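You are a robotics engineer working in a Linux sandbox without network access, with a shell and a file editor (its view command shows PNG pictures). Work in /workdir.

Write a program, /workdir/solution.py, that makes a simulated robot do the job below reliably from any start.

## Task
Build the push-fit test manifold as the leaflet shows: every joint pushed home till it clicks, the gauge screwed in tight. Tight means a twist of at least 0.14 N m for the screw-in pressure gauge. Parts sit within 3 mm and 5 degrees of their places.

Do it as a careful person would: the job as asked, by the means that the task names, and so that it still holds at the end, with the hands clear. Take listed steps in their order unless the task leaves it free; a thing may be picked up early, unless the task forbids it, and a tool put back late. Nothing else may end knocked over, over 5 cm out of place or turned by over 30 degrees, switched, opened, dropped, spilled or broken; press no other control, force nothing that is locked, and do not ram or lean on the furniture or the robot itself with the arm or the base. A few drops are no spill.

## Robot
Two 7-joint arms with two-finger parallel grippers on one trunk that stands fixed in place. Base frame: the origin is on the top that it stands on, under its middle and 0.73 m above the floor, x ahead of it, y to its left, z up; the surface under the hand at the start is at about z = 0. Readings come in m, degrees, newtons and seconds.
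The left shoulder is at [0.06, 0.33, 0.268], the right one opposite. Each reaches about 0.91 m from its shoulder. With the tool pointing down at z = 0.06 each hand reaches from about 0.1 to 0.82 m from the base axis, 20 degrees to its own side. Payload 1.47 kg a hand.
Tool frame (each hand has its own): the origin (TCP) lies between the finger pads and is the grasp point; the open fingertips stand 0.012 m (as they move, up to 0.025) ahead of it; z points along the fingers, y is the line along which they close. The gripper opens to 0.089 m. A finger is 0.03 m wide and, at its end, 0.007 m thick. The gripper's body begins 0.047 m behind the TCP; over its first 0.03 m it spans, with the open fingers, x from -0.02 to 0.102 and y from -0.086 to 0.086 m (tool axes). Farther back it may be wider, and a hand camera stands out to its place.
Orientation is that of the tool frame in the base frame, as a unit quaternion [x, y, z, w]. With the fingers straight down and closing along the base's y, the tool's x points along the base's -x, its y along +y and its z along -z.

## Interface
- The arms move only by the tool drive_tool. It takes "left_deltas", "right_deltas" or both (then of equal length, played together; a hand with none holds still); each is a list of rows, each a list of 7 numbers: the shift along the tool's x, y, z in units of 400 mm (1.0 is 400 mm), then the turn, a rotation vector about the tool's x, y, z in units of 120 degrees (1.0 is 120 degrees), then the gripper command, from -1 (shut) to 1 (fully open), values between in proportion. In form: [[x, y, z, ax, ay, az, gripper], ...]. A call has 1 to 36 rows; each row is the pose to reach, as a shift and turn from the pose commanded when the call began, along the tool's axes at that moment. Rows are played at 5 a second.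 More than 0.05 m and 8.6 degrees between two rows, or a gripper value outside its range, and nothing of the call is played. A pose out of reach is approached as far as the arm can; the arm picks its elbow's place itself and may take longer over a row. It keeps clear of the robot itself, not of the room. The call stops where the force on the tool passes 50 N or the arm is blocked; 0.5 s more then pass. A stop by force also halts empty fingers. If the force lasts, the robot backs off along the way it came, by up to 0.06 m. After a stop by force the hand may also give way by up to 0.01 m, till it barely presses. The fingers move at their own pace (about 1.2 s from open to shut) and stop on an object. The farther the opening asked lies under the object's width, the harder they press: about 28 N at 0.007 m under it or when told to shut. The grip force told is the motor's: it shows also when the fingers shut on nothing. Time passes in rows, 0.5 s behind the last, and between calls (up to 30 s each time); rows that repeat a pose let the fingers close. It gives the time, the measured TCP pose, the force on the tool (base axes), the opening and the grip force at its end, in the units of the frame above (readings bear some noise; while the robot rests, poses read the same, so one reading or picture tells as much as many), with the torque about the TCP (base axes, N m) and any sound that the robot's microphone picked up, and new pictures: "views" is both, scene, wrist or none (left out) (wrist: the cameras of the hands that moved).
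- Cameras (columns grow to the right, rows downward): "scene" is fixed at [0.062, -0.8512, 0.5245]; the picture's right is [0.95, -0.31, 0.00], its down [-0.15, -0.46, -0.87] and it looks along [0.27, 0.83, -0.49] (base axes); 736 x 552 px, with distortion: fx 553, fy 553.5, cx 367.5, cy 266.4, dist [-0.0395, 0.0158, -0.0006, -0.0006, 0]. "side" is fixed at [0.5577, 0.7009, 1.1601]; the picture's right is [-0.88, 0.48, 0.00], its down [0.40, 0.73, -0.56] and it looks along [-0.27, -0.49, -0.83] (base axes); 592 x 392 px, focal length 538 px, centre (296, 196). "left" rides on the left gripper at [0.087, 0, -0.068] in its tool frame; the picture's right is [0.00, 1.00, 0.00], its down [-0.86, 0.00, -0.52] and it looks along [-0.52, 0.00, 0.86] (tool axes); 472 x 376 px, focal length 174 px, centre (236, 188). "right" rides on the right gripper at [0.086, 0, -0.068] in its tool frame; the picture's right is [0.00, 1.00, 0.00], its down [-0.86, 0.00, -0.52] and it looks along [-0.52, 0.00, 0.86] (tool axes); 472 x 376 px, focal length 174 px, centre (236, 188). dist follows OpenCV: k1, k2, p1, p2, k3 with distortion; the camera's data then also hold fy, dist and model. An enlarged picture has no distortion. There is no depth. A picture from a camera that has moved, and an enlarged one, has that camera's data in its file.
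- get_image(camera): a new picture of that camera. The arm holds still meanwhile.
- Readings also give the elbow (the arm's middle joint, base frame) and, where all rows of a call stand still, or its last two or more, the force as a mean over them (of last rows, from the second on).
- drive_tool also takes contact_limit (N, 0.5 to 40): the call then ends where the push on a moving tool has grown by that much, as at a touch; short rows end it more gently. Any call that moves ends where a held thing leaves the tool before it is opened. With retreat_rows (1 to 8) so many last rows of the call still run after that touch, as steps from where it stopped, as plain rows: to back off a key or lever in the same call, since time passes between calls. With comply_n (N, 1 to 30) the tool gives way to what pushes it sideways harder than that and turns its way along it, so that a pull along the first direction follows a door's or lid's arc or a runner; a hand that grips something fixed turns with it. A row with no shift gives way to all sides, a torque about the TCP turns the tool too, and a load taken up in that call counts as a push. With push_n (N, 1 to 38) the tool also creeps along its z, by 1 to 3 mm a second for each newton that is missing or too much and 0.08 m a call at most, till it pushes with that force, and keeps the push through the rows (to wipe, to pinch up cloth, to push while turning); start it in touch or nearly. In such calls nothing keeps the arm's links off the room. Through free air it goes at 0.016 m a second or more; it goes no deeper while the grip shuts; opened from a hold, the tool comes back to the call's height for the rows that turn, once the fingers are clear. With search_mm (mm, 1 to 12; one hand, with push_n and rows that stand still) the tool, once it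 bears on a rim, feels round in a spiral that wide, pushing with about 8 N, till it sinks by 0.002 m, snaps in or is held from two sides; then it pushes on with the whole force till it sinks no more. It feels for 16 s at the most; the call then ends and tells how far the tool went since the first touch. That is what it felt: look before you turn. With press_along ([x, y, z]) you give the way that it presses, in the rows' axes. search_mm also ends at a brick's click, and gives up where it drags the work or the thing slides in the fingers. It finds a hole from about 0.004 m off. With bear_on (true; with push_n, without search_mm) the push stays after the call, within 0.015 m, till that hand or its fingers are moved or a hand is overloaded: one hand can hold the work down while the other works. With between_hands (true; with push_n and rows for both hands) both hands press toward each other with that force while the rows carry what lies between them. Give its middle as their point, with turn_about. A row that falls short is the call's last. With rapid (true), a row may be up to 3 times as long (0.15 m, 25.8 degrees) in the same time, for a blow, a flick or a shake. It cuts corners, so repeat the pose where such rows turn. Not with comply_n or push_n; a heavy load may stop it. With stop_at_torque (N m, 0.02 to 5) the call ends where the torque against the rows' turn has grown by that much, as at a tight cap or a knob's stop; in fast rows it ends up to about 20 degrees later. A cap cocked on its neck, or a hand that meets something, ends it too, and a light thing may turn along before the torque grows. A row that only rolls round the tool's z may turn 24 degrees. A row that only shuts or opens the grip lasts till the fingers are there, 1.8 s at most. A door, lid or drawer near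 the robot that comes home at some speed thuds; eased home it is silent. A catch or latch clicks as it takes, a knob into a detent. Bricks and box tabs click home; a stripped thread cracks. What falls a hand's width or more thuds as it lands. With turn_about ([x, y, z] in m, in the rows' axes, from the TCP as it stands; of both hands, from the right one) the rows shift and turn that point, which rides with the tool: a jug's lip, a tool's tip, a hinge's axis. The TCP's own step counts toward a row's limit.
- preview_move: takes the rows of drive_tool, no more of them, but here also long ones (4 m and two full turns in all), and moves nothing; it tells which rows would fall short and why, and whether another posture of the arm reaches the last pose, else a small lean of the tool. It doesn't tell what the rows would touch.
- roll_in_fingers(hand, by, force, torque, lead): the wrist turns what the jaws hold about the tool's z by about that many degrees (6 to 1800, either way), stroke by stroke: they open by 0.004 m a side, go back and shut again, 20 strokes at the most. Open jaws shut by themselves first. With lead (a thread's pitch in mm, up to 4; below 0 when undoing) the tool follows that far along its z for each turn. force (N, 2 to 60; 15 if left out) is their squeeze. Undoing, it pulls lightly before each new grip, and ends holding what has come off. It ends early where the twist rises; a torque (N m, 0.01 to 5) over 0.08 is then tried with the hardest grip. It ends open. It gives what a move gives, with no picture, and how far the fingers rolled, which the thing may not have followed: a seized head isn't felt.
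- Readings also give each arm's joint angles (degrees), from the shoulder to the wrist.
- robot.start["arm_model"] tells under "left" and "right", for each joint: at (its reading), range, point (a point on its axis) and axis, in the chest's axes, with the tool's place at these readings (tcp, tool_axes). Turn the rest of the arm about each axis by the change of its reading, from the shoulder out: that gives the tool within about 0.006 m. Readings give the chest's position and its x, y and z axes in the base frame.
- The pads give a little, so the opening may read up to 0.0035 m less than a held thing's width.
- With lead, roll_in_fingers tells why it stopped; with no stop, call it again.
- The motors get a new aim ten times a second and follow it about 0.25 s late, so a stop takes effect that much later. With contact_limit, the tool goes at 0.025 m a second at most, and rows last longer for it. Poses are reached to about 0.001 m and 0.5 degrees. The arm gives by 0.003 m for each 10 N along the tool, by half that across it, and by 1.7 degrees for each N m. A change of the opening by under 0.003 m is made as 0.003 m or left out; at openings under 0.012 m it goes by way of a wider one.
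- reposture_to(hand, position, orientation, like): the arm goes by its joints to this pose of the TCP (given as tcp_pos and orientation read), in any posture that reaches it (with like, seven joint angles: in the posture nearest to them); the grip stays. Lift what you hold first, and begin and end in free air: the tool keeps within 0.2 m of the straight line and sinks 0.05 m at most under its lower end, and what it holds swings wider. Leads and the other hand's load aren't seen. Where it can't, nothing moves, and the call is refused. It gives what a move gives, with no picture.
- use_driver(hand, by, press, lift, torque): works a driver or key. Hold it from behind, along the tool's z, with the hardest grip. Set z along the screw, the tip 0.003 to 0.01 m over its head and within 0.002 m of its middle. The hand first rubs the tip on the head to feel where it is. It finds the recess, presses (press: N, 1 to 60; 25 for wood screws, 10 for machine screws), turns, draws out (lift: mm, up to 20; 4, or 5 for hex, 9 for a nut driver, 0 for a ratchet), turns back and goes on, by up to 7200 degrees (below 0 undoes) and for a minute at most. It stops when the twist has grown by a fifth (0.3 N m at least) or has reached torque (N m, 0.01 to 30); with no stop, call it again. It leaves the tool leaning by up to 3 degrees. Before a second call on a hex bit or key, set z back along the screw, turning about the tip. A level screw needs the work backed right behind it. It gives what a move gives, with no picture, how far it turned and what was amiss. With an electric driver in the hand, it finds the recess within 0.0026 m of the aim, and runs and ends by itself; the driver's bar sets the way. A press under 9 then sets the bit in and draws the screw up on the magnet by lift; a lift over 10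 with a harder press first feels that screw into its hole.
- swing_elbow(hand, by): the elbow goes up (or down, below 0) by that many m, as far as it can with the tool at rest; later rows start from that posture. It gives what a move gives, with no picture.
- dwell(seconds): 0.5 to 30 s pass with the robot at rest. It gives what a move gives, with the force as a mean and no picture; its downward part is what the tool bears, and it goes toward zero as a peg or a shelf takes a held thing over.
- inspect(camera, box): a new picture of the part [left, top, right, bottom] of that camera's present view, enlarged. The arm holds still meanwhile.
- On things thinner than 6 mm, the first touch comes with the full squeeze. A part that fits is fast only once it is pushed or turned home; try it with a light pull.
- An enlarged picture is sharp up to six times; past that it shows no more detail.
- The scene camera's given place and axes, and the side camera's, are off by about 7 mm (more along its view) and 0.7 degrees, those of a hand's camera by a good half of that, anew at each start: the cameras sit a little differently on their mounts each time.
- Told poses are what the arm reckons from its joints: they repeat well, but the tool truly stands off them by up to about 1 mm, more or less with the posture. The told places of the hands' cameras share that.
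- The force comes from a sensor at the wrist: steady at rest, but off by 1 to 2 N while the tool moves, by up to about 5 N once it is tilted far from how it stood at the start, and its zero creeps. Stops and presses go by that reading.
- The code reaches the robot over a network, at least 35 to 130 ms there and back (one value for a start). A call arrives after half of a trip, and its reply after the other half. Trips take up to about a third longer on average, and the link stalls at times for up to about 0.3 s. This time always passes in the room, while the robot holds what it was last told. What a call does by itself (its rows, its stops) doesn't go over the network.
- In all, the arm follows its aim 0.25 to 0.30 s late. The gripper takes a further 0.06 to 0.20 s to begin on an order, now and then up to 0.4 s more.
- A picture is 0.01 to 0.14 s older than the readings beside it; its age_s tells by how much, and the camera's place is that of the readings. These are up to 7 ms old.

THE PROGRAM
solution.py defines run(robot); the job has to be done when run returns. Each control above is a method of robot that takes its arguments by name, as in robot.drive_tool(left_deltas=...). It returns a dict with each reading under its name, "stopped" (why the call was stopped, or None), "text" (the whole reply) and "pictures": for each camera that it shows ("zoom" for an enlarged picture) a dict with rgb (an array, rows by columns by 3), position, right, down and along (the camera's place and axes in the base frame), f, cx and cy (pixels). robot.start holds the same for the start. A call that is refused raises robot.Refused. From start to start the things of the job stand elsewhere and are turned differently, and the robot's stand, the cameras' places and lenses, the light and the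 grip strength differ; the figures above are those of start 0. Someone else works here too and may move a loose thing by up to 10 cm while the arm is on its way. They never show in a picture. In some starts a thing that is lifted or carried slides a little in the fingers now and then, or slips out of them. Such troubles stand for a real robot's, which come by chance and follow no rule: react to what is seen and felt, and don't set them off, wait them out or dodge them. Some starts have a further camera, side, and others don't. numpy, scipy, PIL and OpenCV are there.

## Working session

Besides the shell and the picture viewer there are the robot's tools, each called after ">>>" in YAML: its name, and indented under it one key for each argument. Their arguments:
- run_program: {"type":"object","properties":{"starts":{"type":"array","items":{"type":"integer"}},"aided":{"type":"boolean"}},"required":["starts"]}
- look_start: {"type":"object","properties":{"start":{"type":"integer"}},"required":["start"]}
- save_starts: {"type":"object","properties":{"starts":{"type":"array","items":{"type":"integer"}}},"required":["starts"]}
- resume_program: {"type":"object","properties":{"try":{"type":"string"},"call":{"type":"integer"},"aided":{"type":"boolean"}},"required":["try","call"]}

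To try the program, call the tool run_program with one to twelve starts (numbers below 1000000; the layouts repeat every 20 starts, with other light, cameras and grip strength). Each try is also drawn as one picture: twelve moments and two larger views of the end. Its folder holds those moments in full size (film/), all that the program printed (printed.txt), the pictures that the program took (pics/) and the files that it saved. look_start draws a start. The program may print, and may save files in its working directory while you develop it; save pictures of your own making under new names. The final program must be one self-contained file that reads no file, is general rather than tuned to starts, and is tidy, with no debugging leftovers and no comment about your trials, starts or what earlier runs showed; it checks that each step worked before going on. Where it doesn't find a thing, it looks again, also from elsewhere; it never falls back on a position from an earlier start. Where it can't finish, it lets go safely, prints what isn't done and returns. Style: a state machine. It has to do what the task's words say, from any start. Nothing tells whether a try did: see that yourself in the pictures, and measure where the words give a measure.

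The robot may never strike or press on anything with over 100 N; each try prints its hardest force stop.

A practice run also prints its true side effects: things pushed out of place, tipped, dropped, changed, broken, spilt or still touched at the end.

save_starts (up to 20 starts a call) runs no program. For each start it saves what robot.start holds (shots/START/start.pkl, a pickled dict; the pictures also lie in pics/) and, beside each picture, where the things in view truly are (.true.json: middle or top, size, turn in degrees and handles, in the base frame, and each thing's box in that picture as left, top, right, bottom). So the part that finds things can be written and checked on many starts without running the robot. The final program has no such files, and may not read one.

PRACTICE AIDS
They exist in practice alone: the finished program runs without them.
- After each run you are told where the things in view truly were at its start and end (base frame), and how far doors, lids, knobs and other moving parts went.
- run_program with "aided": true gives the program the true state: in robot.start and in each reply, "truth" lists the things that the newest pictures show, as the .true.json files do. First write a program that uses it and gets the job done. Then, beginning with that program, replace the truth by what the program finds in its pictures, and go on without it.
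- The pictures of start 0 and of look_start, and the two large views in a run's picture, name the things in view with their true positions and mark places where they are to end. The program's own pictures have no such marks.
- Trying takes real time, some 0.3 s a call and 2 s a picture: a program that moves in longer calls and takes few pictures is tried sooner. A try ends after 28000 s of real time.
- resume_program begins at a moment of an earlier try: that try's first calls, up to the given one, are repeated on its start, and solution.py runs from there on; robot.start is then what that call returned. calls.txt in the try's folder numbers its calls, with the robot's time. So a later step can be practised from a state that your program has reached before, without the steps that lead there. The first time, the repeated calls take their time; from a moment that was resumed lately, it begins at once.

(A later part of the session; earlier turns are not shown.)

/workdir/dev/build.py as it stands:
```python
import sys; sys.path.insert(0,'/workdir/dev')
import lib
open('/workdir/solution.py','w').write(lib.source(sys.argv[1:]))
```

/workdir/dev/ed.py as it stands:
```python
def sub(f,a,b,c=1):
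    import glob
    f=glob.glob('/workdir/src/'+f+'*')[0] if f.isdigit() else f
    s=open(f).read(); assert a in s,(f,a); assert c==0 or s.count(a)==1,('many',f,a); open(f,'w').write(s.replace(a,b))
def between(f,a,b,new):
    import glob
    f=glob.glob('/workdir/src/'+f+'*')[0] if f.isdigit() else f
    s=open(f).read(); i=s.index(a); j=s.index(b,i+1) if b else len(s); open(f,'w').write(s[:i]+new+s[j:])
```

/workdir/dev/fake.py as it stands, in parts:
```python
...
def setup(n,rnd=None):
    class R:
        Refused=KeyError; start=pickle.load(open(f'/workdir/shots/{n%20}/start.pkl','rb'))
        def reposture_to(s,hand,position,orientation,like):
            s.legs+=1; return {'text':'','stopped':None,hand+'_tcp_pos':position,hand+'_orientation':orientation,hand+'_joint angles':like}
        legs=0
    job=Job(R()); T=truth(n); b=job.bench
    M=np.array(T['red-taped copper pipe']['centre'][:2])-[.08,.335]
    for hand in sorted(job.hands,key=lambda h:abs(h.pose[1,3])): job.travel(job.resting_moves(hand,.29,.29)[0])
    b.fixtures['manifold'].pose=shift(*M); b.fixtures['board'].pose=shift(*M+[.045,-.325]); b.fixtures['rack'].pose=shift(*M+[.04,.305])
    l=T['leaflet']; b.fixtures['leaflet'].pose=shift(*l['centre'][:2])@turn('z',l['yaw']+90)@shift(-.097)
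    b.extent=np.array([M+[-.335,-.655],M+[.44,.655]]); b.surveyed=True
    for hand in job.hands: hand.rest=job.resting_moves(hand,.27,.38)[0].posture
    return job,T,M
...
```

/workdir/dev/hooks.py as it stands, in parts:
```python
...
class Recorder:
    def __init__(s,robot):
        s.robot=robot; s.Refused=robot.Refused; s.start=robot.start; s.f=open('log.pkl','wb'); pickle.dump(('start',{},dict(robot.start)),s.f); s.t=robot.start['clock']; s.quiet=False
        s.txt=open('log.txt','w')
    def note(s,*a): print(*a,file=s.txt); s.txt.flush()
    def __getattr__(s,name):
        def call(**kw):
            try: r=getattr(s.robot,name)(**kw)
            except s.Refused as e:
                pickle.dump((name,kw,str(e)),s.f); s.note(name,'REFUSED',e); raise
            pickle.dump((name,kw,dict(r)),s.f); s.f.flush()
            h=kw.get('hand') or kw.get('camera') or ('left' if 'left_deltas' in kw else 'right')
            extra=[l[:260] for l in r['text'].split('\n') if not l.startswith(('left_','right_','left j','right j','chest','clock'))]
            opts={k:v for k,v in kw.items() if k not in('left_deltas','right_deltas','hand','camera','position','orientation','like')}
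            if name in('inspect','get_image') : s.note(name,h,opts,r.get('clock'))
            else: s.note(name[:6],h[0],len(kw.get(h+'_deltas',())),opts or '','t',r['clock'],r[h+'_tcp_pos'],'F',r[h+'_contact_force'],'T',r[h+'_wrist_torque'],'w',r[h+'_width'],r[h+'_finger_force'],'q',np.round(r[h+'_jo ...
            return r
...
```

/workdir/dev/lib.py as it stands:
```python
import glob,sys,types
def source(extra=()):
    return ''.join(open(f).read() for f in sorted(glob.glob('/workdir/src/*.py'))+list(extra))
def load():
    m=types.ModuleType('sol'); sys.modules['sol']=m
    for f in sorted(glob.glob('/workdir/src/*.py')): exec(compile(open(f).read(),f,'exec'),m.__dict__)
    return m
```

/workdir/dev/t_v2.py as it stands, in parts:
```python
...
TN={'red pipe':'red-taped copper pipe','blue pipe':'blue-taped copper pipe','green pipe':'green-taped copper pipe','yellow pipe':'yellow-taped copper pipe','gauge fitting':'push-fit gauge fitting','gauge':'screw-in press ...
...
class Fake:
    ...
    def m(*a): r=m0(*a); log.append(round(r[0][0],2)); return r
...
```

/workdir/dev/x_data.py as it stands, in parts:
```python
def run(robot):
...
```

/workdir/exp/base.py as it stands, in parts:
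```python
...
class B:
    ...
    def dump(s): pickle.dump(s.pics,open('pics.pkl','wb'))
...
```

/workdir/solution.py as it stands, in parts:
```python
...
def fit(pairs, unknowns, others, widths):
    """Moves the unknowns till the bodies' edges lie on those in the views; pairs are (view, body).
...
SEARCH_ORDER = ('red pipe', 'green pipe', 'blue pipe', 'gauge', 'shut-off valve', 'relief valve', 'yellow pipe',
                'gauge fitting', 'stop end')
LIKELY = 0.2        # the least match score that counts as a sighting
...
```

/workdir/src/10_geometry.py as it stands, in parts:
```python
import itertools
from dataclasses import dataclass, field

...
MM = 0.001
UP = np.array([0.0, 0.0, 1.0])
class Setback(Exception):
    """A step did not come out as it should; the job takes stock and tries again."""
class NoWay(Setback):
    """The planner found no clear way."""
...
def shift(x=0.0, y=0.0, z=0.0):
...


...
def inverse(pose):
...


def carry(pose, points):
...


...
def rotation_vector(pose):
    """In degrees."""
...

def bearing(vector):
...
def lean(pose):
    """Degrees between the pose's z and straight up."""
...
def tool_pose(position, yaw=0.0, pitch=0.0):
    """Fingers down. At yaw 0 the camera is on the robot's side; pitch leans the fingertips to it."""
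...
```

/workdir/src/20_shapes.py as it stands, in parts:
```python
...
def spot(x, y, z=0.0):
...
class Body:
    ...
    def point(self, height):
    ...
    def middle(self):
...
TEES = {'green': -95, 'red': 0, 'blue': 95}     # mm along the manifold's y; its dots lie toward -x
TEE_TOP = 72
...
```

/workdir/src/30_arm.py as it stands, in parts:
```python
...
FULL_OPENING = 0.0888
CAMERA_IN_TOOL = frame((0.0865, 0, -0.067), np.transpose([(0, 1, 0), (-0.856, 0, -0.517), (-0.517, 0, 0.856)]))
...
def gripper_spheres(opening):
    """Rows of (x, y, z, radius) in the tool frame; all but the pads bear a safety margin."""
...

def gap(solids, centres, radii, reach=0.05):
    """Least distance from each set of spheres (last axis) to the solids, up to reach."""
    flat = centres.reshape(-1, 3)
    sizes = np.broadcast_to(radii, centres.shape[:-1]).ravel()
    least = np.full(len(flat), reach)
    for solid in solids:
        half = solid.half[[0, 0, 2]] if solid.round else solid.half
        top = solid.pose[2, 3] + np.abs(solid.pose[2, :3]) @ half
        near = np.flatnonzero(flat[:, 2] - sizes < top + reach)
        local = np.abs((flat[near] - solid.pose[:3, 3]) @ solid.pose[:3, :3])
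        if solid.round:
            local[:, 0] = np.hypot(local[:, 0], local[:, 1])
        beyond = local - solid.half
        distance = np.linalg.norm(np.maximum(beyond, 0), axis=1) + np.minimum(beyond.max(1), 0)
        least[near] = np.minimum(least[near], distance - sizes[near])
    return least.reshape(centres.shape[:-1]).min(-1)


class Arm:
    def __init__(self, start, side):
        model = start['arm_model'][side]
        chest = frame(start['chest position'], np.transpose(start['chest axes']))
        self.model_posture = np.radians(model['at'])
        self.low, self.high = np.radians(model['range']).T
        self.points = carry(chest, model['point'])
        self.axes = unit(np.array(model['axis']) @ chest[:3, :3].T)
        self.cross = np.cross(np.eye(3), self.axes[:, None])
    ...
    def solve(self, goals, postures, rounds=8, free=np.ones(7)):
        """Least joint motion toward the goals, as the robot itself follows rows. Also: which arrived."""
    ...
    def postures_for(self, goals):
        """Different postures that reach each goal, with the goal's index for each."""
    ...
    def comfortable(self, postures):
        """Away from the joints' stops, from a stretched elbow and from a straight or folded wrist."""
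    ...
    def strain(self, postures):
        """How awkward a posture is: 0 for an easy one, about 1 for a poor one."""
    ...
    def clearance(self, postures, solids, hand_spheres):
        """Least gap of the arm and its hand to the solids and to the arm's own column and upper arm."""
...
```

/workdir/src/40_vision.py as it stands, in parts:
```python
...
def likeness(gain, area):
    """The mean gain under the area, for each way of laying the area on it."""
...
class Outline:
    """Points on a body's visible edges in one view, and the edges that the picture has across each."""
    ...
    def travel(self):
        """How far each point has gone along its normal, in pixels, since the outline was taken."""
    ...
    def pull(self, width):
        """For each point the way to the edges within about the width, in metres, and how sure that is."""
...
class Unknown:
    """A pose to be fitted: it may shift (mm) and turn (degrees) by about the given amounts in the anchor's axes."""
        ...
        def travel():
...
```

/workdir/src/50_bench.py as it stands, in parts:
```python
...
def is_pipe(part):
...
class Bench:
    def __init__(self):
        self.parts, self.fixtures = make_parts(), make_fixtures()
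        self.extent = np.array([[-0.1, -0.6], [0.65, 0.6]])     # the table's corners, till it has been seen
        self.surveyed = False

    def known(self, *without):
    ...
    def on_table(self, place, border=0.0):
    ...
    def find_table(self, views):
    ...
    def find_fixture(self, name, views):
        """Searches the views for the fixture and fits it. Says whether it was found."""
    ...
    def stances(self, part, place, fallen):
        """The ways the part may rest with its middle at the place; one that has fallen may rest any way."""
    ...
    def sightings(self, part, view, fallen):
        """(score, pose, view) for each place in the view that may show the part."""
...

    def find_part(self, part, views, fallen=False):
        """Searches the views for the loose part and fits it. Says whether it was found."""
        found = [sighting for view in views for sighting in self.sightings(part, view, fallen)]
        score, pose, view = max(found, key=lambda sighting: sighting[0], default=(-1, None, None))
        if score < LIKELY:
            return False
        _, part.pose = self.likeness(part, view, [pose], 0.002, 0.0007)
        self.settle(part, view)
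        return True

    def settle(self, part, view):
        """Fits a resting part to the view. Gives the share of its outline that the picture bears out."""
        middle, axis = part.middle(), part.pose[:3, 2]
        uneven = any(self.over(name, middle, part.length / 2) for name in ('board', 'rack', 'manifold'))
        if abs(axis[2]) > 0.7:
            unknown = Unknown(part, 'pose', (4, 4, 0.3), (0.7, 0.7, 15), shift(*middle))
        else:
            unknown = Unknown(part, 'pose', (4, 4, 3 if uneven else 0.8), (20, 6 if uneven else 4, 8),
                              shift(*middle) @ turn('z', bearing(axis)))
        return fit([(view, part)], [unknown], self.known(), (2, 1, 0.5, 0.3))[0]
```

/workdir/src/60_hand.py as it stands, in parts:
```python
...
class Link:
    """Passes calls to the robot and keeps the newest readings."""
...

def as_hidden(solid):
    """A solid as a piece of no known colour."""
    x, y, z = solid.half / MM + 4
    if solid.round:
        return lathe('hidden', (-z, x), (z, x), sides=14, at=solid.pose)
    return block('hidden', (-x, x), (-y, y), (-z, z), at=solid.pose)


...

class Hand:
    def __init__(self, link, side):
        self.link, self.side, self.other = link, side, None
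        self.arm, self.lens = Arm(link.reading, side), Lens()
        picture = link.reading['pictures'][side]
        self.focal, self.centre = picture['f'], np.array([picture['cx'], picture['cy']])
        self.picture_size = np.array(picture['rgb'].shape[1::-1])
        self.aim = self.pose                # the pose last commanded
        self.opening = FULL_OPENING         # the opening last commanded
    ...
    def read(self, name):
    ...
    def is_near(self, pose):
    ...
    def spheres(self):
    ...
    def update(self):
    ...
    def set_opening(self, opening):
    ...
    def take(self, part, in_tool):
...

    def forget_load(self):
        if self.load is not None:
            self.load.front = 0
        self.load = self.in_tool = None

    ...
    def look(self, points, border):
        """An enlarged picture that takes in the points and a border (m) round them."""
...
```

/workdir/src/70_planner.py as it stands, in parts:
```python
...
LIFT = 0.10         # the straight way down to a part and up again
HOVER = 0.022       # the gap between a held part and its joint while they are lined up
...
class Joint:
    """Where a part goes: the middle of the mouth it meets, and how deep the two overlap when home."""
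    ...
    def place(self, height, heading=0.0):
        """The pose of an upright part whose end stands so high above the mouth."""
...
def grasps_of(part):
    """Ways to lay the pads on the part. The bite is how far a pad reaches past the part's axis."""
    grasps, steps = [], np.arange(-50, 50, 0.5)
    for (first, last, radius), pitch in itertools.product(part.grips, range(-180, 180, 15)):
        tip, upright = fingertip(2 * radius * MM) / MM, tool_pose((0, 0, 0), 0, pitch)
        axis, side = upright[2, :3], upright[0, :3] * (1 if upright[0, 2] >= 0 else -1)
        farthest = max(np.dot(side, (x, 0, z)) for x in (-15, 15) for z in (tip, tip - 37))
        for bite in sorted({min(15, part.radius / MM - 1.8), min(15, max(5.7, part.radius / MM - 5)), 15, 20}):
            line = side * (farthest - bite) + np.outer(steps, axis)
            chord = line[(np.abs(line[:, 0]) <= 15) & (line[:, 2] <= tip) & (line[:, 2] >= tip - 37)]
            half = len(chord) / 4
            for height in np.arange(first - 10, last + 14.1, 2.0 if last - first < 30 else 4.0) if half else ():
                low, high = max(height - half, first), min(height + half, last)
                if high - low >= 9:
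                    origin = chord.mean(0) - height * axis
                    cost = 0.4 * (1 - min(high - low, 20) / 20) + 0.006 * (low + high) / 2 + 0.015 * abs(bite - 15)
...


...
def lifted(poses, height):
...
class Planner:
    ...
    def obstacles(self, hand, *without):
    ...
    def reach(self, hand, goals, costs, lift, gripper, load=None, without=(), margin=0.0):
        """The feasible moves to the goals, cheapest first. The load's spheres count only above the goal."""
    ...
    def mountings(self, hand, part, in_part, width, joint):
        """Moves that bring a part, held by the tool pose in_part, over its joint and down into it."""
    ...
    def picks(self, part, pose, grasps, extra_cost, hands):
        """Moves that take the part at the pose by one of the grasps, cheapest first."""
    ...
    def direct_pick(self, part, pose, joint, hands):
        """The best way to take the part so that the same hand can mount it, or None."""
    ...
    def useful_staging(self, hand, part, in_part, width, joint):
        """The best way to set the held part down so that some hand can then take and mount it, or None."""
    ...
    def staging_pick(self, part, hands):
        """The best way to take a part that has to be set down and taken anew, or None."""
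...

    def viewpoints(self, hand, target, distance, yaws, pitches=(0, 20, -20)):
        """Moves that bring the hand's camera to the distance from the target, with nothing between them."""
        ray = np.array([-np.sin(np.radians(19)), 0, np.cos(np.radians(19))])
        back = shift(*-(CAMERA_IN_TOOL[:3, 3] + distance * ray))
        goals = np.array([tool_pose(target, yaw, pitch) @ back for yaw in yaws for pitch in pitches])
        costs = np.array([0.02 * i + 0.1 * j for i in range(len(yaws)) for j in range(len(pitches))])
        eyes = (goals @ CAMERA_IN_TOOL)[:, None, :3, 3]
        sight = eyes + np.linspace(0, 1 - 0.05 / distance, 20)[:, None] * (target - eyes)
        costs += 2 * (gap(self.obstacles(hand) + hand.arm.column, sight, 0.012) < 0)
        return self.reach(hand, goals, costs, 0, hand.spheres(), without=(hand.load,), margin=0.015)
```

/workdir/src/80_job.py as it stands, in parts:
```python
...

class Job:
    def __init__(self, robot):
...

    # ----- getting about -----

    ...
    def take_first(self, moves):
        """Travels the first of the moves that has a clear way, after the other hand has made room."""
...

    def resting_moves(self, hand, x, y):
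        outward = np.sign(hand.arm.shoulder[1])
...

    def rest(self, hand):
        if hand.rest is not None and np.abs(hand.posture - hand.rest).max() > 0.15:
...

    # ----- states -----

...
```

View /workdir/view/a.png

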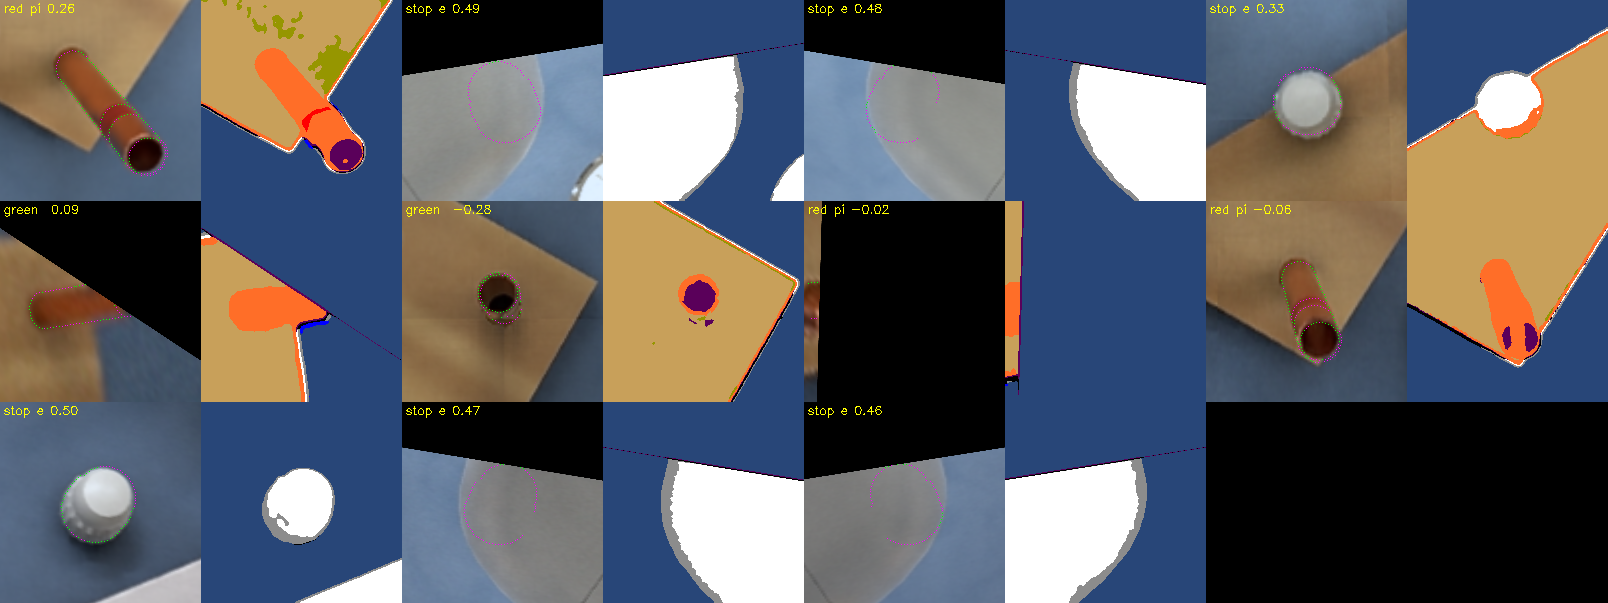

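```bash
cd /workdir/dev && python - <<'EOF'
from ed import *
between('50',"    def find_part(","    def settle(",'''    def find_part(self, part, views, fallen=False):
        """Searches the views for the loose part and fits it. Says whether it was found."""
        found = [sighting for view in views for sighting in self.sightings(part, view, fallen)]
        fitted = []
        for score, pose, view in sorted(found, key=lambda sighting: -sighting[0])[:4]:
            if score > LIKELY:
                _, part.pose = self.likeness(part, view, [pose], 0.002, 0.0007)
                support = self.settle(part, view)
                fitted += [(score + support, part.pose, part.sunk)] * (support > 0.25)
        _, part.pose, part.sunk = max(fitted, key=lambda entry: entry[0], default=(0, None, 0))
        return part.pose is not None

    def confirm(self, part, view):
        """Looks for the part close to where it is believed to be, and fits it anew. Says whether it is there."""
        guesses = [part.pose]
        if part.sunk < 0.01:
            guesses += self.stances(part, part.middle(), True)
        stay, pose = self.likeness(part, view, guesses[:1], 0.008, 0.0007)
        score, other = self.likeness(part, view, guesses, 0.012, 0.0009)
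        _, part.pose = self.likeness(part, view, [other if score > stay + 0.04 else pose], 0.002, 0.0007)
        if max(score, stay) < LIKELY or self.settle(part, view) < 0.4:
            self.lose(part)
        return part.pose is not None

    def lose(self, part):
        self.last_seen[part.name], part.pose = part.middle(), None

    def loose(self):
        return [self.parts[name] for name in SEARCH_ORDER if name not in self.mounted]

    def missing(self):
        return [part for part in self.loose() if part.pose is None]

''')
sub('50',"        self.surveyed = False\n","        self.surveyed, self.mounted, self.last_seen = False, [], {}\n")
sub('60','''def as_hidden(solid):
    """A solid as a piece of no known colour."""
    x, y, z = solid.half / MM + 4''','''def as_hidden(solid):
    """A solid, a little enlarged, as a piece of no known colour."""
    x, y, z = solid.half / MM + 8''')
between('70',"    def viewpoints(",None,'''    def viewpoints(self, hand, target, distance, yaws, pitches=(0, 20, -20)):
        """Moves that bring the hand's camera to the distance from the target, with nothing between them."""
        ray = np.array([-np.sin(np.radians(19)), 0, np.cos(np.radians(19))])
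        goals = np.array([tool_pose(target, yaw, pitch) @ shift(*-(CAMERA_IN_TOOL[:3, 3] + (distance + more) * ray))
                          for yaw in yaws for pitch in pitches for more in (0, 0.08)])
        costs = np.array([0.02 * i + 0.1 * j + more
                          for i in range(len(yaws)) for j in range(len(pitches)) for more in (0, 0.4)])
        eyes = (goals @ CAMERA_IN_TOOL)[:, None, :3, 3]
        sight = eyes + np.linspace(0, 1 - 0.05 / distance, 20)[:, None] * (target - eyes)
        costs += 2 * (gap(self.obstacles(hand) + hand.arm.column, sight, 0.012) < 0)
        return self.reach(hand, goals, costs, 0, hand.spheres(), without=(hand.load,), margin=0.015)
''')
EOF
cat > t11.py <<'EOF'
from fake import *
store=pickle.load(open('dev/poses.pkl','rb'))
STEPS=(('red pipe','red'),('blue pipe','blue'),('green pipe','green'),('gauge fitting','red pipe'),('gauge','gauge fitting'),('relief valve','green pipe'),('shut-off valve','blue pipe'),('yellow pipe','shut-off valve'),('stop end','yellow pipe'))
for n in map(int,sys.argv[1:]):
    job,T,M=setup(n); b=job.bench; pl=job.planner; rnd=np.random.default_rng(n)
    for k,p in b.parts.items():
        if k in store.get(n,{}): p.pose=store[n][k]
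        else:
            st=b.stances(p,np.array(T[TN[k]]['centre']),False); p.pose=st[rnd.integers(len(st))]
    print('start',n)
    for name,host in STEPS:
        p=b.parts[name]; mouth=b.parts[host].point(b.parts[host].length) if host in b.parts else carry(b.fixtures['manifold'].pose,np.array([0,TEES[host],72])*MM)
        j=Joint(mouth,.02 if name!='gauge' else .01,180.); t=time.time()
        mv=pl.direct_pick(p,p.pose,j,job.hands)
        if mv:
            mo=pl.mountings(mv.hand,p,mv.grasp.pose,mv.grasp.width,j); hd=bearing((mo[0].goal@inverse(mv.grasp.pose))[:3,0])
            print('  %-15s'%name,mv.hand.side,'cost %.2f'%mv.cost,'pitch',mv.grasp.pitch,'tcp',np.round(mv.grasp.pose[:3,3]*1000),'open',round(mv.opening*1000),'mount %.2f'%mo[0].cost,round(hd),'%.1fs'%(time.time()-t))
        else:
            mv=pl.staging_pick(p,job.hands)
            st=mv and pl.useful_staging(mv.hand,p,inverse(p.pose)@mv.goal,mv.grasp.width,j)
            print('  %-15s'%name,'STAGE',mv and (mv.hand.side,round(mv.cost,2),mv.grasp.pitch),st and st.goal[:3,3],'%.1fs'%(time.time()-t))
        p.pose=j.place(-j.depth,180.)
EOF
cd ..; (python dev/t11.py 43 46 > /tmp/o1 2>&1 & python dev/t11.py 51 58; wait; cat /tmp/o1)
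```

```text
start 51
  red pipe        right cost 1.16 pitch 30 tcp [10.  0. 56.] open 35 mount 0.08 -15 15.0s
  blue pipe       right cost 0.73 pitch 15 tcp [ 6.  0. 51.] open 35 mount 0.09 0 12.1s
  green pipe      right cost 1.09 pitch 15 tcp [ 6.  0. 63.] open 35 mount 0.27 15 10.0s
  gauge fitting   left cost 0.40 pitch -45 tcp [-17.   0.  17.] open 47 mount 0.20 75 2.5s
  gauge           left cost 0.29 pitch 0 tcp [-0.  0. 36.] open 70 mount 0.22 30 1.7s
  relief valve    STAGE None None 3.4s
  shut-off valve  right cost 0.42 pitch -60 tcp [-17.   0.  16.] open 47 mount 0.44 180 3.1s
  yellow pipe     STAGE ('left', np.float64(0.69), 60) [0.3888 0.5581 0.0309] 6.3s
  stop end        left cost 0.98 pitch 0 tcp [-0.  0. 26.] open 47 mount 0.19 30 4.0s
start 58
  red pipe        right cost 0.90 pitch 0 tcp [-0.  0. 96.] open 35 mount 0.58 -30 14.3s
  blue pipe       right cost 0.38 pitch 0 tcp [-0.  0. 52.] open 35 mount 0.19 -30 17.5s
  green pipe      right cost 1.14 pitch 0 tcp [-0.  0. 68.] open 35 mount 0.96 75 16.1s
  gauge fitting   right cost 0.66 pitch -60 tcp [-14.   0.  18.] open 47 mount 0.20 -75 1.9s
  gauge           STAGE ('left', np.float64(0.33), 15) [0.4638 0.3238 0.0347] 7.8s
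  relief valve    right cost 1.57 pitch -60 tcp [-18.   0.  68.] open 41 mount 0.41 -165 2.6s
  shut-off valve  left cost 0.75 pitch -75 tcp [-16.   0.  14.] open 47 mount 0.43 180 2.6s
  yellow pipe     left cost 0.90 pitch -90 tcp [-19.   0.  42.] open 35 mount 0.21 -135 2.1s
  stop end        right cost 1.39 pitch -30 tcp [-5.  0. 30.] open 47 mount 0.18 -60 3.5s
start 43
  red pipe        right cost 1.17 pitch 30 tcp [10.  0. 56.] open 35 mount 0.08 -15 15.1s
  blue pipe       right cost 0.73 pitch 15 tcp [ 6.  0. 51.] open 35 mount 0.09 0 13.0s
  green pipe      right cost 1.10 pitch 15 tcp [ 6.  0. 63.] open 35 mount 0.27 15 8.8s
  gauge fitting   STAGE ('left', np.float64(0.68), -120) [0.54   0.4433 0.0308] 5.7s
  gauge           left cost 0.33 pitch 0 tcp [-0.  0. 36.] open 70 mount 0.22 -30 1.8s
  relief valve    STAGE ('left', np.float64(0.58), -105) [0.4245 0.5259 0.0297] 7.8s
  shut-off valve  STAGE ('right', np.float64(0.98), -120) [ 0.4189 -0.5102  0.0307] 9.2s
  yellow pipe     STAGE ('left', np.float64(1.03), -120) [0.5419 0.4533 0.0309] 6.5s
  stop end        left cost 0.89 pitch -15 tcp [-6.  0. 29.] open 47 mount 0.16 45 3.6s
start 46
  red pipe        right cost 1.17 pitch 30 tcp [10.  0. 56.] open 35 mount 0.08 -15 15.8s
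  blue pipe       right cost 0.74 pitch 15 tcp [ 6.  0. 51.] open 35 mount 0.09 0 14.0s
  green pipe      right cost 1.10 pitch 15 tcp [ 6.  0. 63.] open 35 mount 0.27 15 7.8s
  gauge fitting   right cost 1.00 pitch -45 tcp [-13.   0.  17.] open 47 mount 0.20 -75 2.2s
  gauge           left cost 0.26 pitch 0 tcp [-0.  0. 36.] open 70 mount 0.22 0 2.3s
  relief valve    left cost 0.70 pitch -45 tcp [-17.   0.  71.] open 41 mount 0.43 150 2.7s
  shut-off valve  right cost 1.28 pitch -45 tcp [-20.   0.  17.] open 47 mount 0.44 180 3.2s
  yellow pipe     left cost 1.95 pitch 45 tcp [23.  0. 61.] open 22 mount 0.06 15 1.7s
  stop end        left cost 1.58 pitch -30 tcp [-5.  0. 30.] open 47 mount 0.17 30 3.2s
```

```bash
cd /workdir && cat > dev/t12.py <<'EOF'
from fake import *
import cProfile,pstats
store=pickle.load(open('dev/poses.pkl','rb'))
n=43; job,T,M=setup(n); b=job.bench; pl=job.planner; rnd=np.random.default_rng(n)
for k,p in b.parts.items():
    if k in store.get(n,{}): p.pose=store[n][k]
    else:
        st=b.stances(p,np.array(T[TN[k]]['centre']),False); p.pose=st[rnd.integers(len(st))]
p=b.parts['red pipe']; j=Joint(np.r_[M,.072],.02,180.)
print(M,p.pose[:3,3],len(pl.grasps['red pipe']))
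gs=[g for g in pl.grasps['red pipe'] if g.pitch==0]
for h in job.hands:
    mv=pl.picks(p,p.pose,gs,lambda g,t:0,[h])
    print(h.side,len(mv),[(round(m.cost,2),round(bearing(-m.goal[:3,0])),np.degrees(m.posture).round()) for m in mv[:3]])
h=job.hands[1]
for yaw in range(0,360,45):
    q,i=h.arm.postures_for(tool_pose((.33,.33,.1),yaw)[None]); print(yaw,len(q),np.degrees(q).round()[:2],h.arm.strain(q)[:2] if len(q) else '',h.arm.clearance(q,pl.obstacles(h,p),gripper_spheres(.035)) if len(q) else '')
    q2,a=h.arm.solve(tool_pose((.33,.33,.2),yaw)[None],q,12); print('   up',np.degrees(q2).round()[:1],a,h.arm.comfortable(q2))
cProfile.run('pl.direct_pick(p,p.pose,j,job.hands)','/tmp/prof'); pstats.Stats('/tmp/prof').sort_stats('cumtime').print_stats(12)
EOF
python dev/t12.py 2>&1 | cut -c1-260
```

```text
[0.215 0.   ] [0.2954 0.337  0.0048] 2570
right 0 []
left 0 []
0 2 [[ -45.  -40.   50.  164.   39.   51.  151.]
 [  45.  -40.  -50.  164.  -39.   51. -151.]] [0.848  0.8479] [0.0303 0.0303]
   up [[-45. -51.  38. 154.  30.  73. 152.]] [ True  True] [ True  True]
45 2 [[ -45.  -40.   50.  164.   39.   51. -164.]
 [  45.  -40.  -50.  164.  -39.   51. -106.]] [0.995  0.8481] [0.031 0.031]
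   up [[ -45.  -51.   38.  154.   30.   73. -163.]] [ True  True] [ True  True]
90 2 [[ -45.  -40.   50.  164.   39.   51. -119.]
 [  45.  -40.  -50.  164.  -39.   51.  -61.]] [0.8482 0.8481] [0.031 0.031]
   up [[ -45.  -51.   38.  154.   30.   73. -118.]] [ True  True] [ True  True]
135 2 [[-45. -40.  50. 164.  39.  51. -74.]
 [ 45. -40. -50. 164. -39.  51. -16.]] [0.8479 0.8479] [0.0293 0.0293]
   up [[-45. -51.  38. 154.  30.  73. -73.]] [ True  True] [ True  True]
180 2 [[-45. -40.  50. 164.  39.  51. -29.]
 [ 45. -40. -50. 164. -39.  51.  29.]] [0.8476 0.8475] [0.0303 0.0303]
   up [[-45. -51.  38. 154.  30.  73. -28.]] [ True  True] [ True  True]
225 2 [[-45. -40.  50. 164.  39.  51.  16.]
 [ 45. -40. -50. 164. -39.  51.  74.]] [0.8473 0.8472] [0.0311 0.0311]
   up [[-45. -51.  38. 154.  30.  73.  17.]] [ True  True] [ True  True]
270 2 [[-45. -40.  50. 164.  39.  51.  61.]
 [ 45. -40. -50. 164. -39.  51. 119.]] [0.8473 0.8473] [0.0311 0.0311]
   up [[-45. -51.  38. 154.  30.  73.  62.]] [ True  True] [ True  True]
315 2 [[-45. -40.  50. 164.  39.  51. 106.]
 [ 45. -40. -50. 164. -39.  51. 164.]] [0.8476 0.9932] [0.0293 0.0293]
   up [[-45. -51.  38. 154.  30.  73. 107.]] [ True  True] [ True  True]
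Thu Dec 24 22:48:03 2026    /tmp/prof

         336526 function calls in 5.601 seconds

   Ordered by: cumulative time
   List reduced from 210 to 12 due to restriction <12>

   ncalls  tottime  percall  cumtime  percall filename:lineno(function)
        1    0.000    0.000    5.601    5.601 {built-in method builtins.exec}
        1    0.000    0.000    5.601    5.601 <string>:1(<module>)
        1    0.018    0.018    5.600    5.600 /workdir/src/70_planner.py:182(direct_pick)
        1    0.002    0.002    4.754    4.754 /workdir/src/70_planner.py:167(picks)
      163    2.498    0.015    4.583    0.028 /workdir/src/30_arm.py:42(gap)
        1    0.025    0.025    3.534    3.534 /workdir/src/70_planner.py:133(clear_grasps)
     4742    1.722    0.000    1.722    0.000 {method 'reduce' of 'numpy.ufunc' objects}
        3    0.002    0.001    1.369    0.456 /workdir/src/70_planner.py:95(reach)
     2079    0.004    0.000    1.200    0.001 {method 'max' of 'numpy.ndarray' objects}
       12    0.004    0.000    0.757    0.063 /workdir/src/30_arm.py:149(clearance)
```

```bash
cd /workdir/dev && python - <<'EOF'
from ed import *
between('30',"def gap(","class Arm",'''def gap(solids, centres, radii, reach=0.05):
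    """Least distance from each set of spheres (last axis) to the solids, up to reach."""
    flat = np.ascontiguousarray(centres.reshape(-1, 3).T, np.float32)
    sizes = np.broadcast_to(np.float32(radii), centres.shape[:-1]).ravel()
    least, lowest = np.full(len(sizes), reach, np.float32), flat[2] - sizes
    for solid in solids:
        half = solid.half[[0, 0, 2]] if solid.round else solid.half
        near = np.flatnonzero(lowest < np.float32(solid.pose[2, 3] + np.abs(solid.pose[2, :3]) @ half + reach))
        back = np.float32(inverse(solid.pose))
        local = np.abs(back[:3, :3] @ flat.take(near, 1) + back[:3, 3:])
        if solid.round:
            local[0] = np.sqrt(local[0] ** 2 + local[1] ** 2)
        beyond = local - np.float32(solid.half[:, None])
        distance = np.sqrt((np.maximum(beyond, 0) ** 2).sum(0)) + np.minimum(beyond.max(0), 0)
        least[near] = np.minimum(least[near], distance - sizes[near])
    return least.reshape(centres.shape[:-1]).min(-1).astype(float)


''')
sub('70',"2.0 if last - first < 30 else 4.0)","max(2.0, (last - first) / 15))")
between('80',"class Job:","    # ----- getting about",'''# The leaflet's steps: each part, and the tee or part that it goes into or onto.
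STEPS = (('red pipe', 'red'), ('blue pipe', 'blue'), ('green pipe', 'green'), ('gauge fitting', 'red pipe'),
         ('gauge', 'gauge fitting'), ('relief valve', 'green pipe'), ('shut-off valve', 'blue pipe'),
         ('yellow pipe', 'shut-off valve'), ('stop end', 'yellow pipe'))
SOCKET_DEPTH, THREAD_DEPTH = 0.020, 0.010
MOST_SETBACKS = 8   # for one step


class Job:
    """A state machine: each state is a method that gives the next state, or None at the end."""

    def __init__(self, robot):
        self.link, self.bench, self.random = Link(robot), Bench(), np.random.default_rng(1)
        self.hands = right, left = Hand(self.link, 'right'), Hand(self.link, 'left')
        right.other, left.other = left, right
        self.planner = Planner(self.bench, self.hands)
        self.overviews, self.setbacks = [], 0
        self.part = self.host = self.joint = None       # the step in hand
        self.hand = self.move = None                    # who does it, and by which move

    def run(self):
        state = self.survey
        while state is not None:
            try:
                state = state()
            except Setback as setback:
                print(f'{state.__name__}: {setback}')
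                self.setbacks += 1
                state = self.recover if self.setbacks <= MOST_SETBACKS else None

''')
between('80',"    def resting_moves(","    def rest(",'''    def resting_moves(self, hand, x, ys):
        outward = np.sign(hand.arm.shoulder[1])
        goals = np.array([tool_pose((x, outward * y, height), outward * yaw, 14)
                          for y in ys for height in (0.43, 0.47) for yaw in (15, 30, 45)])
        moves = self.planner.reach(hand, goals, 0.1 * np.arange(len(goals)), 0, hand.spheres(), margin=0.01)
        if not moves:
            raise NoWay(f'no place for the {hand.side} hand to wait')
        return moves

''')
between('80',"    # ----- states -----",None,'''    def look_at(self, hands, points, border, distance, yaws=range(0, 360, 30), pitches=(0, 20, -20)):
        """Brings the camera of one of the hands near the points and takes a picture of them."""
        middle = np.mean(np.atleast_2d(points), 0)
        moves = [move for hand in hands for move in self.planner.viewpoints(hand, middle, distance, yaws, pitches)]
        hand = self.take_first(sorted(moves, key=lambda move: move.cost)).hand
        hand.move(hand.aim)
        return hand.look(points, border)

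    # ----- states: finding things -----

    def survey(self):
        """Looks over the bench from above with both hands and finds the table and what stands fixed on it."""
        for hand in sorted(self.hands, key=lambda hand: abs(hand.pose[1, 3])):
            hand.set_opening(FULL_OPENING)
            self.travel(self.resting_moves(hand, 0.29 + 0.01 * self.setbacks, (0.29, 0.33, 0.25))[0])
        self.overviews = [hand.overview() for hand in self.hands]
        self.bench.find_table(self.overviews)
        for name in self.bench.fixtures:
            if not self.bench.find_fixture(name, self.overviews):
                raise Setback(f'the {name} was not found')
        self.bench.surveyed = True
        for hand in self.hands:
            hand.rest = self.resting_moves(hand, 0.22, (0.52, 0.48, 0.44, 0.40))[0].posture
        return self.calibrate

    def calibrate(self):
        """Learns how each hand's camera sits on its mount, and where the manifold is, from views of it."""
        manifold, pairs = self.bench.fixtures['manifold'], []
        tees = carry(manifold.pose, np.array([(x, y, z) for y in TEES.values() for x, z in ((0, TEE_TOP), (-31, 20))]) * MM)
        for hand, overview in zip(self.hands, self.overviews):
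            outward, views = np.sign(hand.arm.shoulder[1]), [overview]
            for yaw in (10, 100, 190):
                views.append(self.look_at([hand], tees, 0.02, 0.27, outward * (yaw + np.array([0, -15, 15, -30, 30]))))
            pairs += [(view, manifold) for view in views]
        for widths in ((6, 3, 1.5), (1, 0.6)):
            fit(pairs, [Unknown(hand.lens, 'correction', 4, 0.5) for hand in self.hands]
                + [Unknown(manifold, 'pose', (6, 6, 0), (0, 0, 1), manifold.pose)], [], widths)
        for name in ('board', 'rack', 'leaflet'):
            body = self.bench.fixtures[name]
            fit([(view, body) for view in self.overviews], [Unknown(body, 'pose', (8, 8, 0), (0, 0, 2), body.pose)],
                self.bench.known(), (5, 2.5, 1.2))
        for part in self.bench.missing():
            self.bench.find_part(part, self.overviews)
        return self.next_step

    def next_step(self):
        if len(self.bench.mounted) == len(STEPS):
            return self.finish
        name, host = STEPS[len(self.bench.mounted)]
        manifold, self.part = self.bench.fixtures['manifold'], self.bench.parts[name]
        self.host = self.bench.parts.get(host, manifold)
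        mouth = (manifold.pose @ spot(0, TEES[host], TEE_TOP))[:3, 3] if host in TEES else self.host.point(self.host.length)
        self.joint = Joint(mouth, THREAD_DEPTH if name == 'gauge' else SOCKET_DEPTH, bearing(-manifold.pose[:3, 0]))
        return self.search if self.bench.missing() else self.approach

    def search(self):
        """Looks for the missing parts from close by: where they were, at the rack, then all over the table."""
        bench = self.bench
        places = [(place, (0, 20, -20)) for name, place in bench.last_seen.items() if bench.parts[name].pose is None]
        if any(map(is_pipe, bench.missing())):
            places.append((bench.fixtures['rack'].point(0.05), (-25, -10)))
        grid = [np.array([x, y, 0]) for x in (0.08, 0.26, 0.44) for y in (-0.16, 0.16, -0.36, 0.36, 0, -0.55, 0.55)]
        places += [(place, (0, 20, -20)) for place in grid if bench.on_table(place)]
        for turned, (place, pitches) in itertools.product((0, 150), places):
            if not bench.missing() or turned and self.part.pose is not None:
                break
            try:
                view = self.look_at(self.hands, place, 0.125, 0.3, turned + np.arange(0, 360, 30), pitches)
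            except NoWay:
                continue
            for part in bench.missing():
                bench.find_part(part, [view], fallen=part.name in bench.last_seen or turned > 0)
        if self.part.pose is None:
            raise Setback(f'the {self.part.name} was not found')
        return self.approach

    # ----- states: taking a part -----

    def approach(self):
        """Brings a hand over the part and makes sure, from close by, how the part lies."""
        part, bench = self.part, self.bench
        for _ in range(4):
            move = self.planner.direct_pick(part, part.pose, self.joint, self.hands)
            self.staging = move is None
            move = move or self.planner.staging_pick(part, self.hands)
            if move is None:
                raise NoWay(f'no way to take the {part.name}')
            hand, planned = move.hand, part.pose
            seen_here = hand is self.hand and hand.is_near(move.above)
            self.hand, self.move = hand, move
            hand.set_opening(move.opening)
            if seen_here:
                hand.move(move.above)
            else:
                self.take_first([move])
                hand.move(hand.aim)
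            self.examine(hand.look(part.middle(), part.length / 2 + 0.03))
            change = part.pose @ inverse(planned)
            if np.linalg.norm(carry(change, part.middle()) - part.middle()) < 0.002 and np.linalg.norm(rotation_vector(change)) < 4:
                move.goal = change @ move.goal
                return self.grip
        raise Setback(f'the {part.name} does not keep its place')

    def examine(self, view):
        if not self.bench.confirm(self.part, view):
            raise Setback(f'the {self.part.name} is no longer where it was')

    def grip(self):
        """Goes down to the part, with a last look on the way, grips it and lifts it."""
        hand, part, move = self.hand, self.part, self.move
        in_part = inverse(part.pose) @ move.goal
        if not hand.move(lifted(move.goal, 0.035), stride=0.02, rest=1):
            raise Setback('the hand was stopped over the part')
        before = part.pose
        self.examine(hand.look(part.middle(), part.length / 2 + 0.01))
        if np.linalg.norm((part.pose - before)[:3, 3]) > 0.004:
            raise Setback(f'the {part.name} has moved')
        goal = part.pose @ in_part
        if not hand.move(lifted(goal, 0.028)) or not hand.move(goal, stride=0.003, contact_limit=6):
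            raise Setback('the fingers met something')
        hand.set_opening(0)
        if abs(hand.width + 0.001 - move.grasp.width) > 0.0045:
            raise Setback(f'the fingers closed to {hand.width / MM:.0f} mm')
        part.sunk = 0
        hand.take(part, inverse(in_part))
        if not hand.move(lifted(goal, 0.025), stride=0.005) or not hand.move(lifted(goal, LIFT), stride=0.02):
            raise Setback('the lift was stopped')
        self.check_load()
        return self.restage if self.staging else self.carry

    def check_load(self):
        """Makes sure that the part is still between the fingers, and finds how it sits there."""
        hand, part = self.hand, self.part
        if hand.width < self.move.grasp.width - 0.007:
            raise Setback(f'the {part.name} slipped out')
        view = hand.look([part.point(0), part.point(part.length)], 0.02)
        support = fit([(view, part)], [hand.grip_unknown(3, 5)], [], (2.5, 1.2, 0.6, 0.3))[0]
        hand.update()
        return view, support

    def restage(self):
        """Sets the part down where it can be taken the right way."""
        hand, part = self.hand, self.part
        move = self.planner.useful_staging(hand, part, inverse(hand.in_tool), self.move.grasp.width, self.joint)
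        if move is None:
            raise NoWay(f'no place to set the {part.name} down')
        self.take_first([move])
        self.check_load()
        hand.move(lifted(move.goal, 0.012), stride=0.02)
        hand.move(lifted(move.goal, -0.004), stride=0.001, contact_limit=3)
        hand.forget_load()
        hand.set_opening(min(self.move.grasp.width + 0.016, FULL_OPENING))
        hand.move(move.above, stride=0.015)
        self.examine(hand.look(part.middle(), part.length / 2 + 0.03))
        self.hand = None
        return self.approach

    # ----- states: mounting it -----

    def carry(self):
        hand, part = self.hand, self.part
        self.move.goal = self.take_first(self.planner.mountings(hand, part, inverse(hand.in_tool), self.move.grasp.width, self.joint)).goal
        hand.move(hand.aim)
        return self.align

    def align(self):
        """Lines the part up over its joint, by how both look in the same picture."""
        hand, part, joint = self.hand, self.part, self.joint
        heading = bearing(part.pose[:3, 0])
        for _ in range(4):
            if hand.width < self.move.grasp.width - 0.007:
                raise Setback(f'the {part.name} slipped out')
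            view = hand.look([part.point(0), part.point(min(part.length, 0.03)), joint.mouth, joint.mouth - 0.02 * UP], 0.02)
            host = replace(self.host)
            others = self.bench.known(self.host) + [host]
            support = fit([(view, part), (view, host)],
                          [hand.grip_unknown(2, 3), Unknown(host, 'pose', (1, 1, 0.5), 0, shift(*joint.mouth))], others, (2, 1, 0.5, 0.3))
            self.seen = Joint(carry(host.pose @ inverse(self.host.pose), joint.mouth), joint.depth, heading)
            goal = self.seen.place(HOVER, heading) @ inverse(hand.in_tool)
            settled = np.linalg.norm((goal - hand.aim)[:3, 3]) < 0.0006
            hand.move(goal, stride=0.01, rest=1)
            if settled:
                break
        return self.seat

    def held_at(self, height, aside=(0, 0)):
        """The tool's pose that puts the held part's end so high above the joint's mouth."""
        return shift(*aside) @ self.seen.place(height, self.seen.heading) @ inverse(self.hand.in_tool)

    def seat(self):
        """Lowers the part gently; where it lands on the rim, tries again a little aside."""
        hand = self.hand
        rings = [(0, 0)] + [radius * np.array([np.cos(angle), np.sin(angle)]) for radius, count in ((0.0015, 6), (0.003, 12))
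                            for angle in np.arange(count) * 2 * np.pi / count]
        for self.aside in rings:
            hand.move(self.held_at(0.003, self.aside), stride=0.01)
            hand.move(self.held_at(-0.010, self.aside), stride=0.001, contact_limit=4)
            if hand.aim[2, 3] < self.held_at(-0.006)[2, 3]:
                return self.screw if self.part.name == 'gauge' else self.push
        raise Setback(f'the {self.part.name} does not go in')

    def push(self):
        hand, clicks = self.hand, self.link.clicks
        hand.move(self.held_at(-0.015, self.aside), stride=0.002, contact_limit=10)
        for depth in (0.026, 0.030):
            hand.move(self.held_at(-depth, self.aside), stride=0.001, contact_limit=30)
            if self.link.clicks > clicks:
                break
        self.clicked = self.link.clicks > clicks
        return self.release

    def release(self):
        hand, part = self.hand, self.part
        hand.move(self.held_at(-self.joint.depth, self.aside), stride=0.003)
        hand.forget_load()
        part.pose, part.sunk = self.joint.place(-self.joint.depth, self.seen.heading), self.joint.depth * is_pipe(part)
        hand.set_opening(min(self.move.grasp.width + 0.012, FULL_OPENING))
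        hand.move(hand.aim @ shift(z=-0.05), stride=0.015)
        print(part.name, 'clicked' if self.clicked else 'NO CLICK', np.round(np.divide(self.aside, MM), 1))
        self.bench.mounted.append(part.name)
        self.setbacks = 0
        return self.next_step

    def screw(self):
        self.clicked = False
        for _ in range(3):
            reply = self.link.call('roll_in_fingers', hand=self.hand.side, by=1800, lead=1.5, torque=0.2, force=25)
            print(reply['text'][-400:])
            break
        self.hand.aim, self.hand.opening = self.hand.pose, self.hand.width
        self.hand.forget_load()
        self.hand.set_opening(0.07)
        self.hand.move(lifted(self.hand.aim, 0.05))
        self.part.pose, self.part.sunk = self.joint.place(-self.joint.depth), self.joint.depth
        self.bench.mounted.append(self.part.name)
        return self.next_step

    def recover(self):
        return None

    def finish(self):
        return None
''')
sub('10',"import dataclass, field","import dataclass, field, replace")
sub('60',"    def forget_load(self):",'''    def grip_unknown(self, shifts, turns):
        """How the load sits in the fingers: it can slide and turn between the pads, but hardly across them."""
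        return GripUnknown(self, (shifts, 0.5, shifts), (0.7, turns, 0.7))

    def forget_load(self):''')
sub('60',"class Hand:",'''class GripUnknown(Unknown):
    def __init__(self, hand, shifts, turns):
        super().__init__(hand, 'in_tool', shifts, turns)
        self.tool = hand.pose

    def put(self, amounts):
        super().put(amounts)
        self.owner.load.pose = self.tool @ self.owner.in_tool


class Hand:''')
EOF
sed -i 's/resting_moves(hand,.29,.29)/resting_moves(hand,.29,(.29,))/; s/resting_moves(hand,.27,.38)/resting_moves(hand,.22,(.52,.48,.44,.4))/' fake.py
cat > x_find.py <<'EOF'

def run(robot):
    rec=Recorder(robot); job=Job(rec); b=job.bench
    def stop():
        pickle.dump(dict(poses={x.name:x.pose for x in b.known()},extent=b.extent),open('poses.pkl','wb')); print('missing',[p.name for p in b.missing()],'clock',job.link.reading['clock'])
    def close():
        for p in b.loose():
            if p.pose is None or p.sunk>.01: continue
            try:
                v=job.look_at(job.hands,p.middle(),p.length/2+.02,.22,pitches=(20,0)); ok=b.confirm(p,v)
                if not ok: print('lost',p.name)
            except Setback as e: print(p.name,e)
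        return stop
    job.approach=close
    job.run()
EOF
cd ..; python dev/build.py dev/hooks.py dev/x_find.py; time python dev/t11.py 43; time python dev/fake.py | head -5 | cut -c1-200
```

```text
start 43
  red pipe        right cost 1.03 pitch -15 tcp [-6.  0. 99.] open 35 mount 0.11 -30 1.7s
  blue pipe       right cost 0.35 pitch 0 tcp [-0.  0. 51.] open 35 mount 0.10 -30 1.7s
  green pipe      right cost 1.01 pitch -15 tcp [-6.  0. 68.] open 35 mount 0.24 -120 1.8s
  gauge fitting   STAGE ('left', np.float64(0.68), -120) [0.54   0.4433 0.0308] 2.9s
  gauge           left cost 0.33 pitch 0 tcp [-0.  0. 36.] open 70 mount 0.22 -30 0.7s
  relief valve    STAGE ('left', np.float64(0.58), -105) [0.4245 0.5259 0.0297] 3.7s
  shut-off valve  STAGE ('right', np.float64(0.98), -120) [ 0.4189 -0.5102  0.0307] 3.1s
  yellow pipe     STAGE ('left', np.float64(1.03), -120) [0.5419 0.4533 0.0309] 1.5s
  stop end        left cost 0.89 pitch -15 tcp [-6.  0. 29.] open 47 mount 0.16 45 0.9s
0 [2, (0.06, 2), (0.09, 1), (0.09, 1), (0.28, 3), (0.09, 1), (0.09, 1)] 0.7
1 [2, (0.05, 2), (0.09, 1), (0.09, 1), (0.28, 2), (0.09, 1), (0.09, 1)] 0.7
2 [2, (0.06, 2), (0.09, 1), (0.09, 1), (0.27, 2), (0.09, 1), (0.09, 1)] 0.7
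3 [2, (0.07, 2), (0.09, 1), (0.09, 1), (0.27, 2), (0.09, 1), (0.09, 1)] 0.8
4 [2, (0.07, 2), (0.09, 1), (0.09, 1), (0.27, 2), (0.09, 1), (0.09, 1)] 0.8
real	0m19.397s
user	0m27.226s
sys	0m0.735s

real	0m22.645s
user	0m22.323s
sys	0m0.465s
```

```bash
cd /workdir && cat > dev/x_run.py <<'EOF'

def _rgb(view):
    t=view.tone; g=t[...,2]-(t[...,0]+t[...,1])/3
    return np.clip(np.exp(np.dstack([g+t[...,0],g,g+t[...,1]]))-8,0,255).astype(np.uint8)
def run(robot):
    import os,sys
    rec=Recorder(robot); job=Job(rec); G=globals(); fit0=fit; cnt=[0]; os.makedirs('fits',exist_ok=True); state=['']
    def fit1(pairs,unknowns,others,widths):
        before=[b.pose for _,b in pairs]; r=fit0(pairs,unknowns,others,widths)
        if state[0] in('survey','calibrate'): return r
        cnt[0]+=1; ims={}
        for (v,b),s,p0 in zip(pairs,r,before):
            if v.tone.shape[0]>400: continue
            im=ims.setdefault(id(v),_rgb(v)); o=Outline(v,b,list(others),.001)
            if len(o.points):
                for p,u in zip(o.pixels,o.pull(.00035)[1]): im[int(round(p[1])),int(round(p[0]))]=(0,255,0) if u>.5 else (255,0,255)
            rec.note('   fit',cnt[0],b.name,'support %.2f'%s,'moved',np.round((b.pose-p0)[:3,3]*1000,1),np.round(rotation_vector(b.pose@inverse(p0)),1),'at',np.round(b.pose[:3,3]*1000,1),'lean %.1f'%lean(b.pose))
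        for k,im in enumerate(ims.values()):
            cv2.putText(im,f'{cnt[0]} {state[0]} '+' '.join('%.2f'%s for s in r),(3,12),0,.45,(255,255,0),1); cv2.imwrite(f'fit{cnt[0]:03d}{"abcdefgh"[k]}.jpg',im[:,:,::-1],[1,95])
        return r
    G['fit']=fit1
    def wrap(name):
        f=getattr(job,name)
        def g():
            state[0]=name; t=time.process_time(); mv=job.move
            rec.note('==',name,job.part and job.part.name,'call',rec.n,*(('pitch',mv.grasp.pitch,np.round(mv.grasp.pose[:3,3]*1000),'cost %.2f'%mv.cost,mv.hand.side) if name=='grip' else ()))
            try: return f()
            except Setback as e: rec.note('!! setback',e); raise
        g.__name__=name; setattr(job,name,g)
    for name in 'survey calibrate search approach grip restage carry align seat push release press turn_lever screw check recover finish'.split():
        if hasattr(job,name): wrap(name)
    try: job.run()
    finally:
        pickle.dump(dict(poses={x.name:x.pose for x in job.bench.known()},extent=job.bench.extent,lens=[(h.lens.correction,h.lens.white,h.lens.table) for h in job.hands]),open('poses.pkl','wb'))
        print('clock',job.link.reading['clock'],'cpu',round(time.process_time()))
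EOF
python - <<'EOF'
s=open('/workdir/dev/hooks.py').read()
s=s.replace("s.quiet=False","s.n=0").replace("        def call(**kw):\n","        def call(**kw):\n            s.n+=1\n")
s=s.replace("if name in('inspect','get_image') : s.note(name,h,opts,r.get('clock'))","if name in('inspect','get_image') : pass")
s=s.replace("s.note(name[:6],h[0],","s.note(s.n,name[:5],h[0],").replace("r[h+'_tcp_pos'],'F',r[h+'_contact_force'],'T',r[h+'_wrist_torque']","np.round(np.array(r[h+'_tcp_pos'])*1000,1),'F',np.array(r[h+'_contact_force']),'T',np.array(r[h+'_wrist_torque'])").replace(",'q',np.round(r[h+'_joint angles']).astype(int)",",np.round(r[h+'_joint angles']).astype(int) if name[:3]=='rep' else ''")
open('/workdir/dev/hooks.py','w').write(s)
EOF
python dev/build.py dev/hooks.py dev/x_run.py
```

```text
(no output)
```

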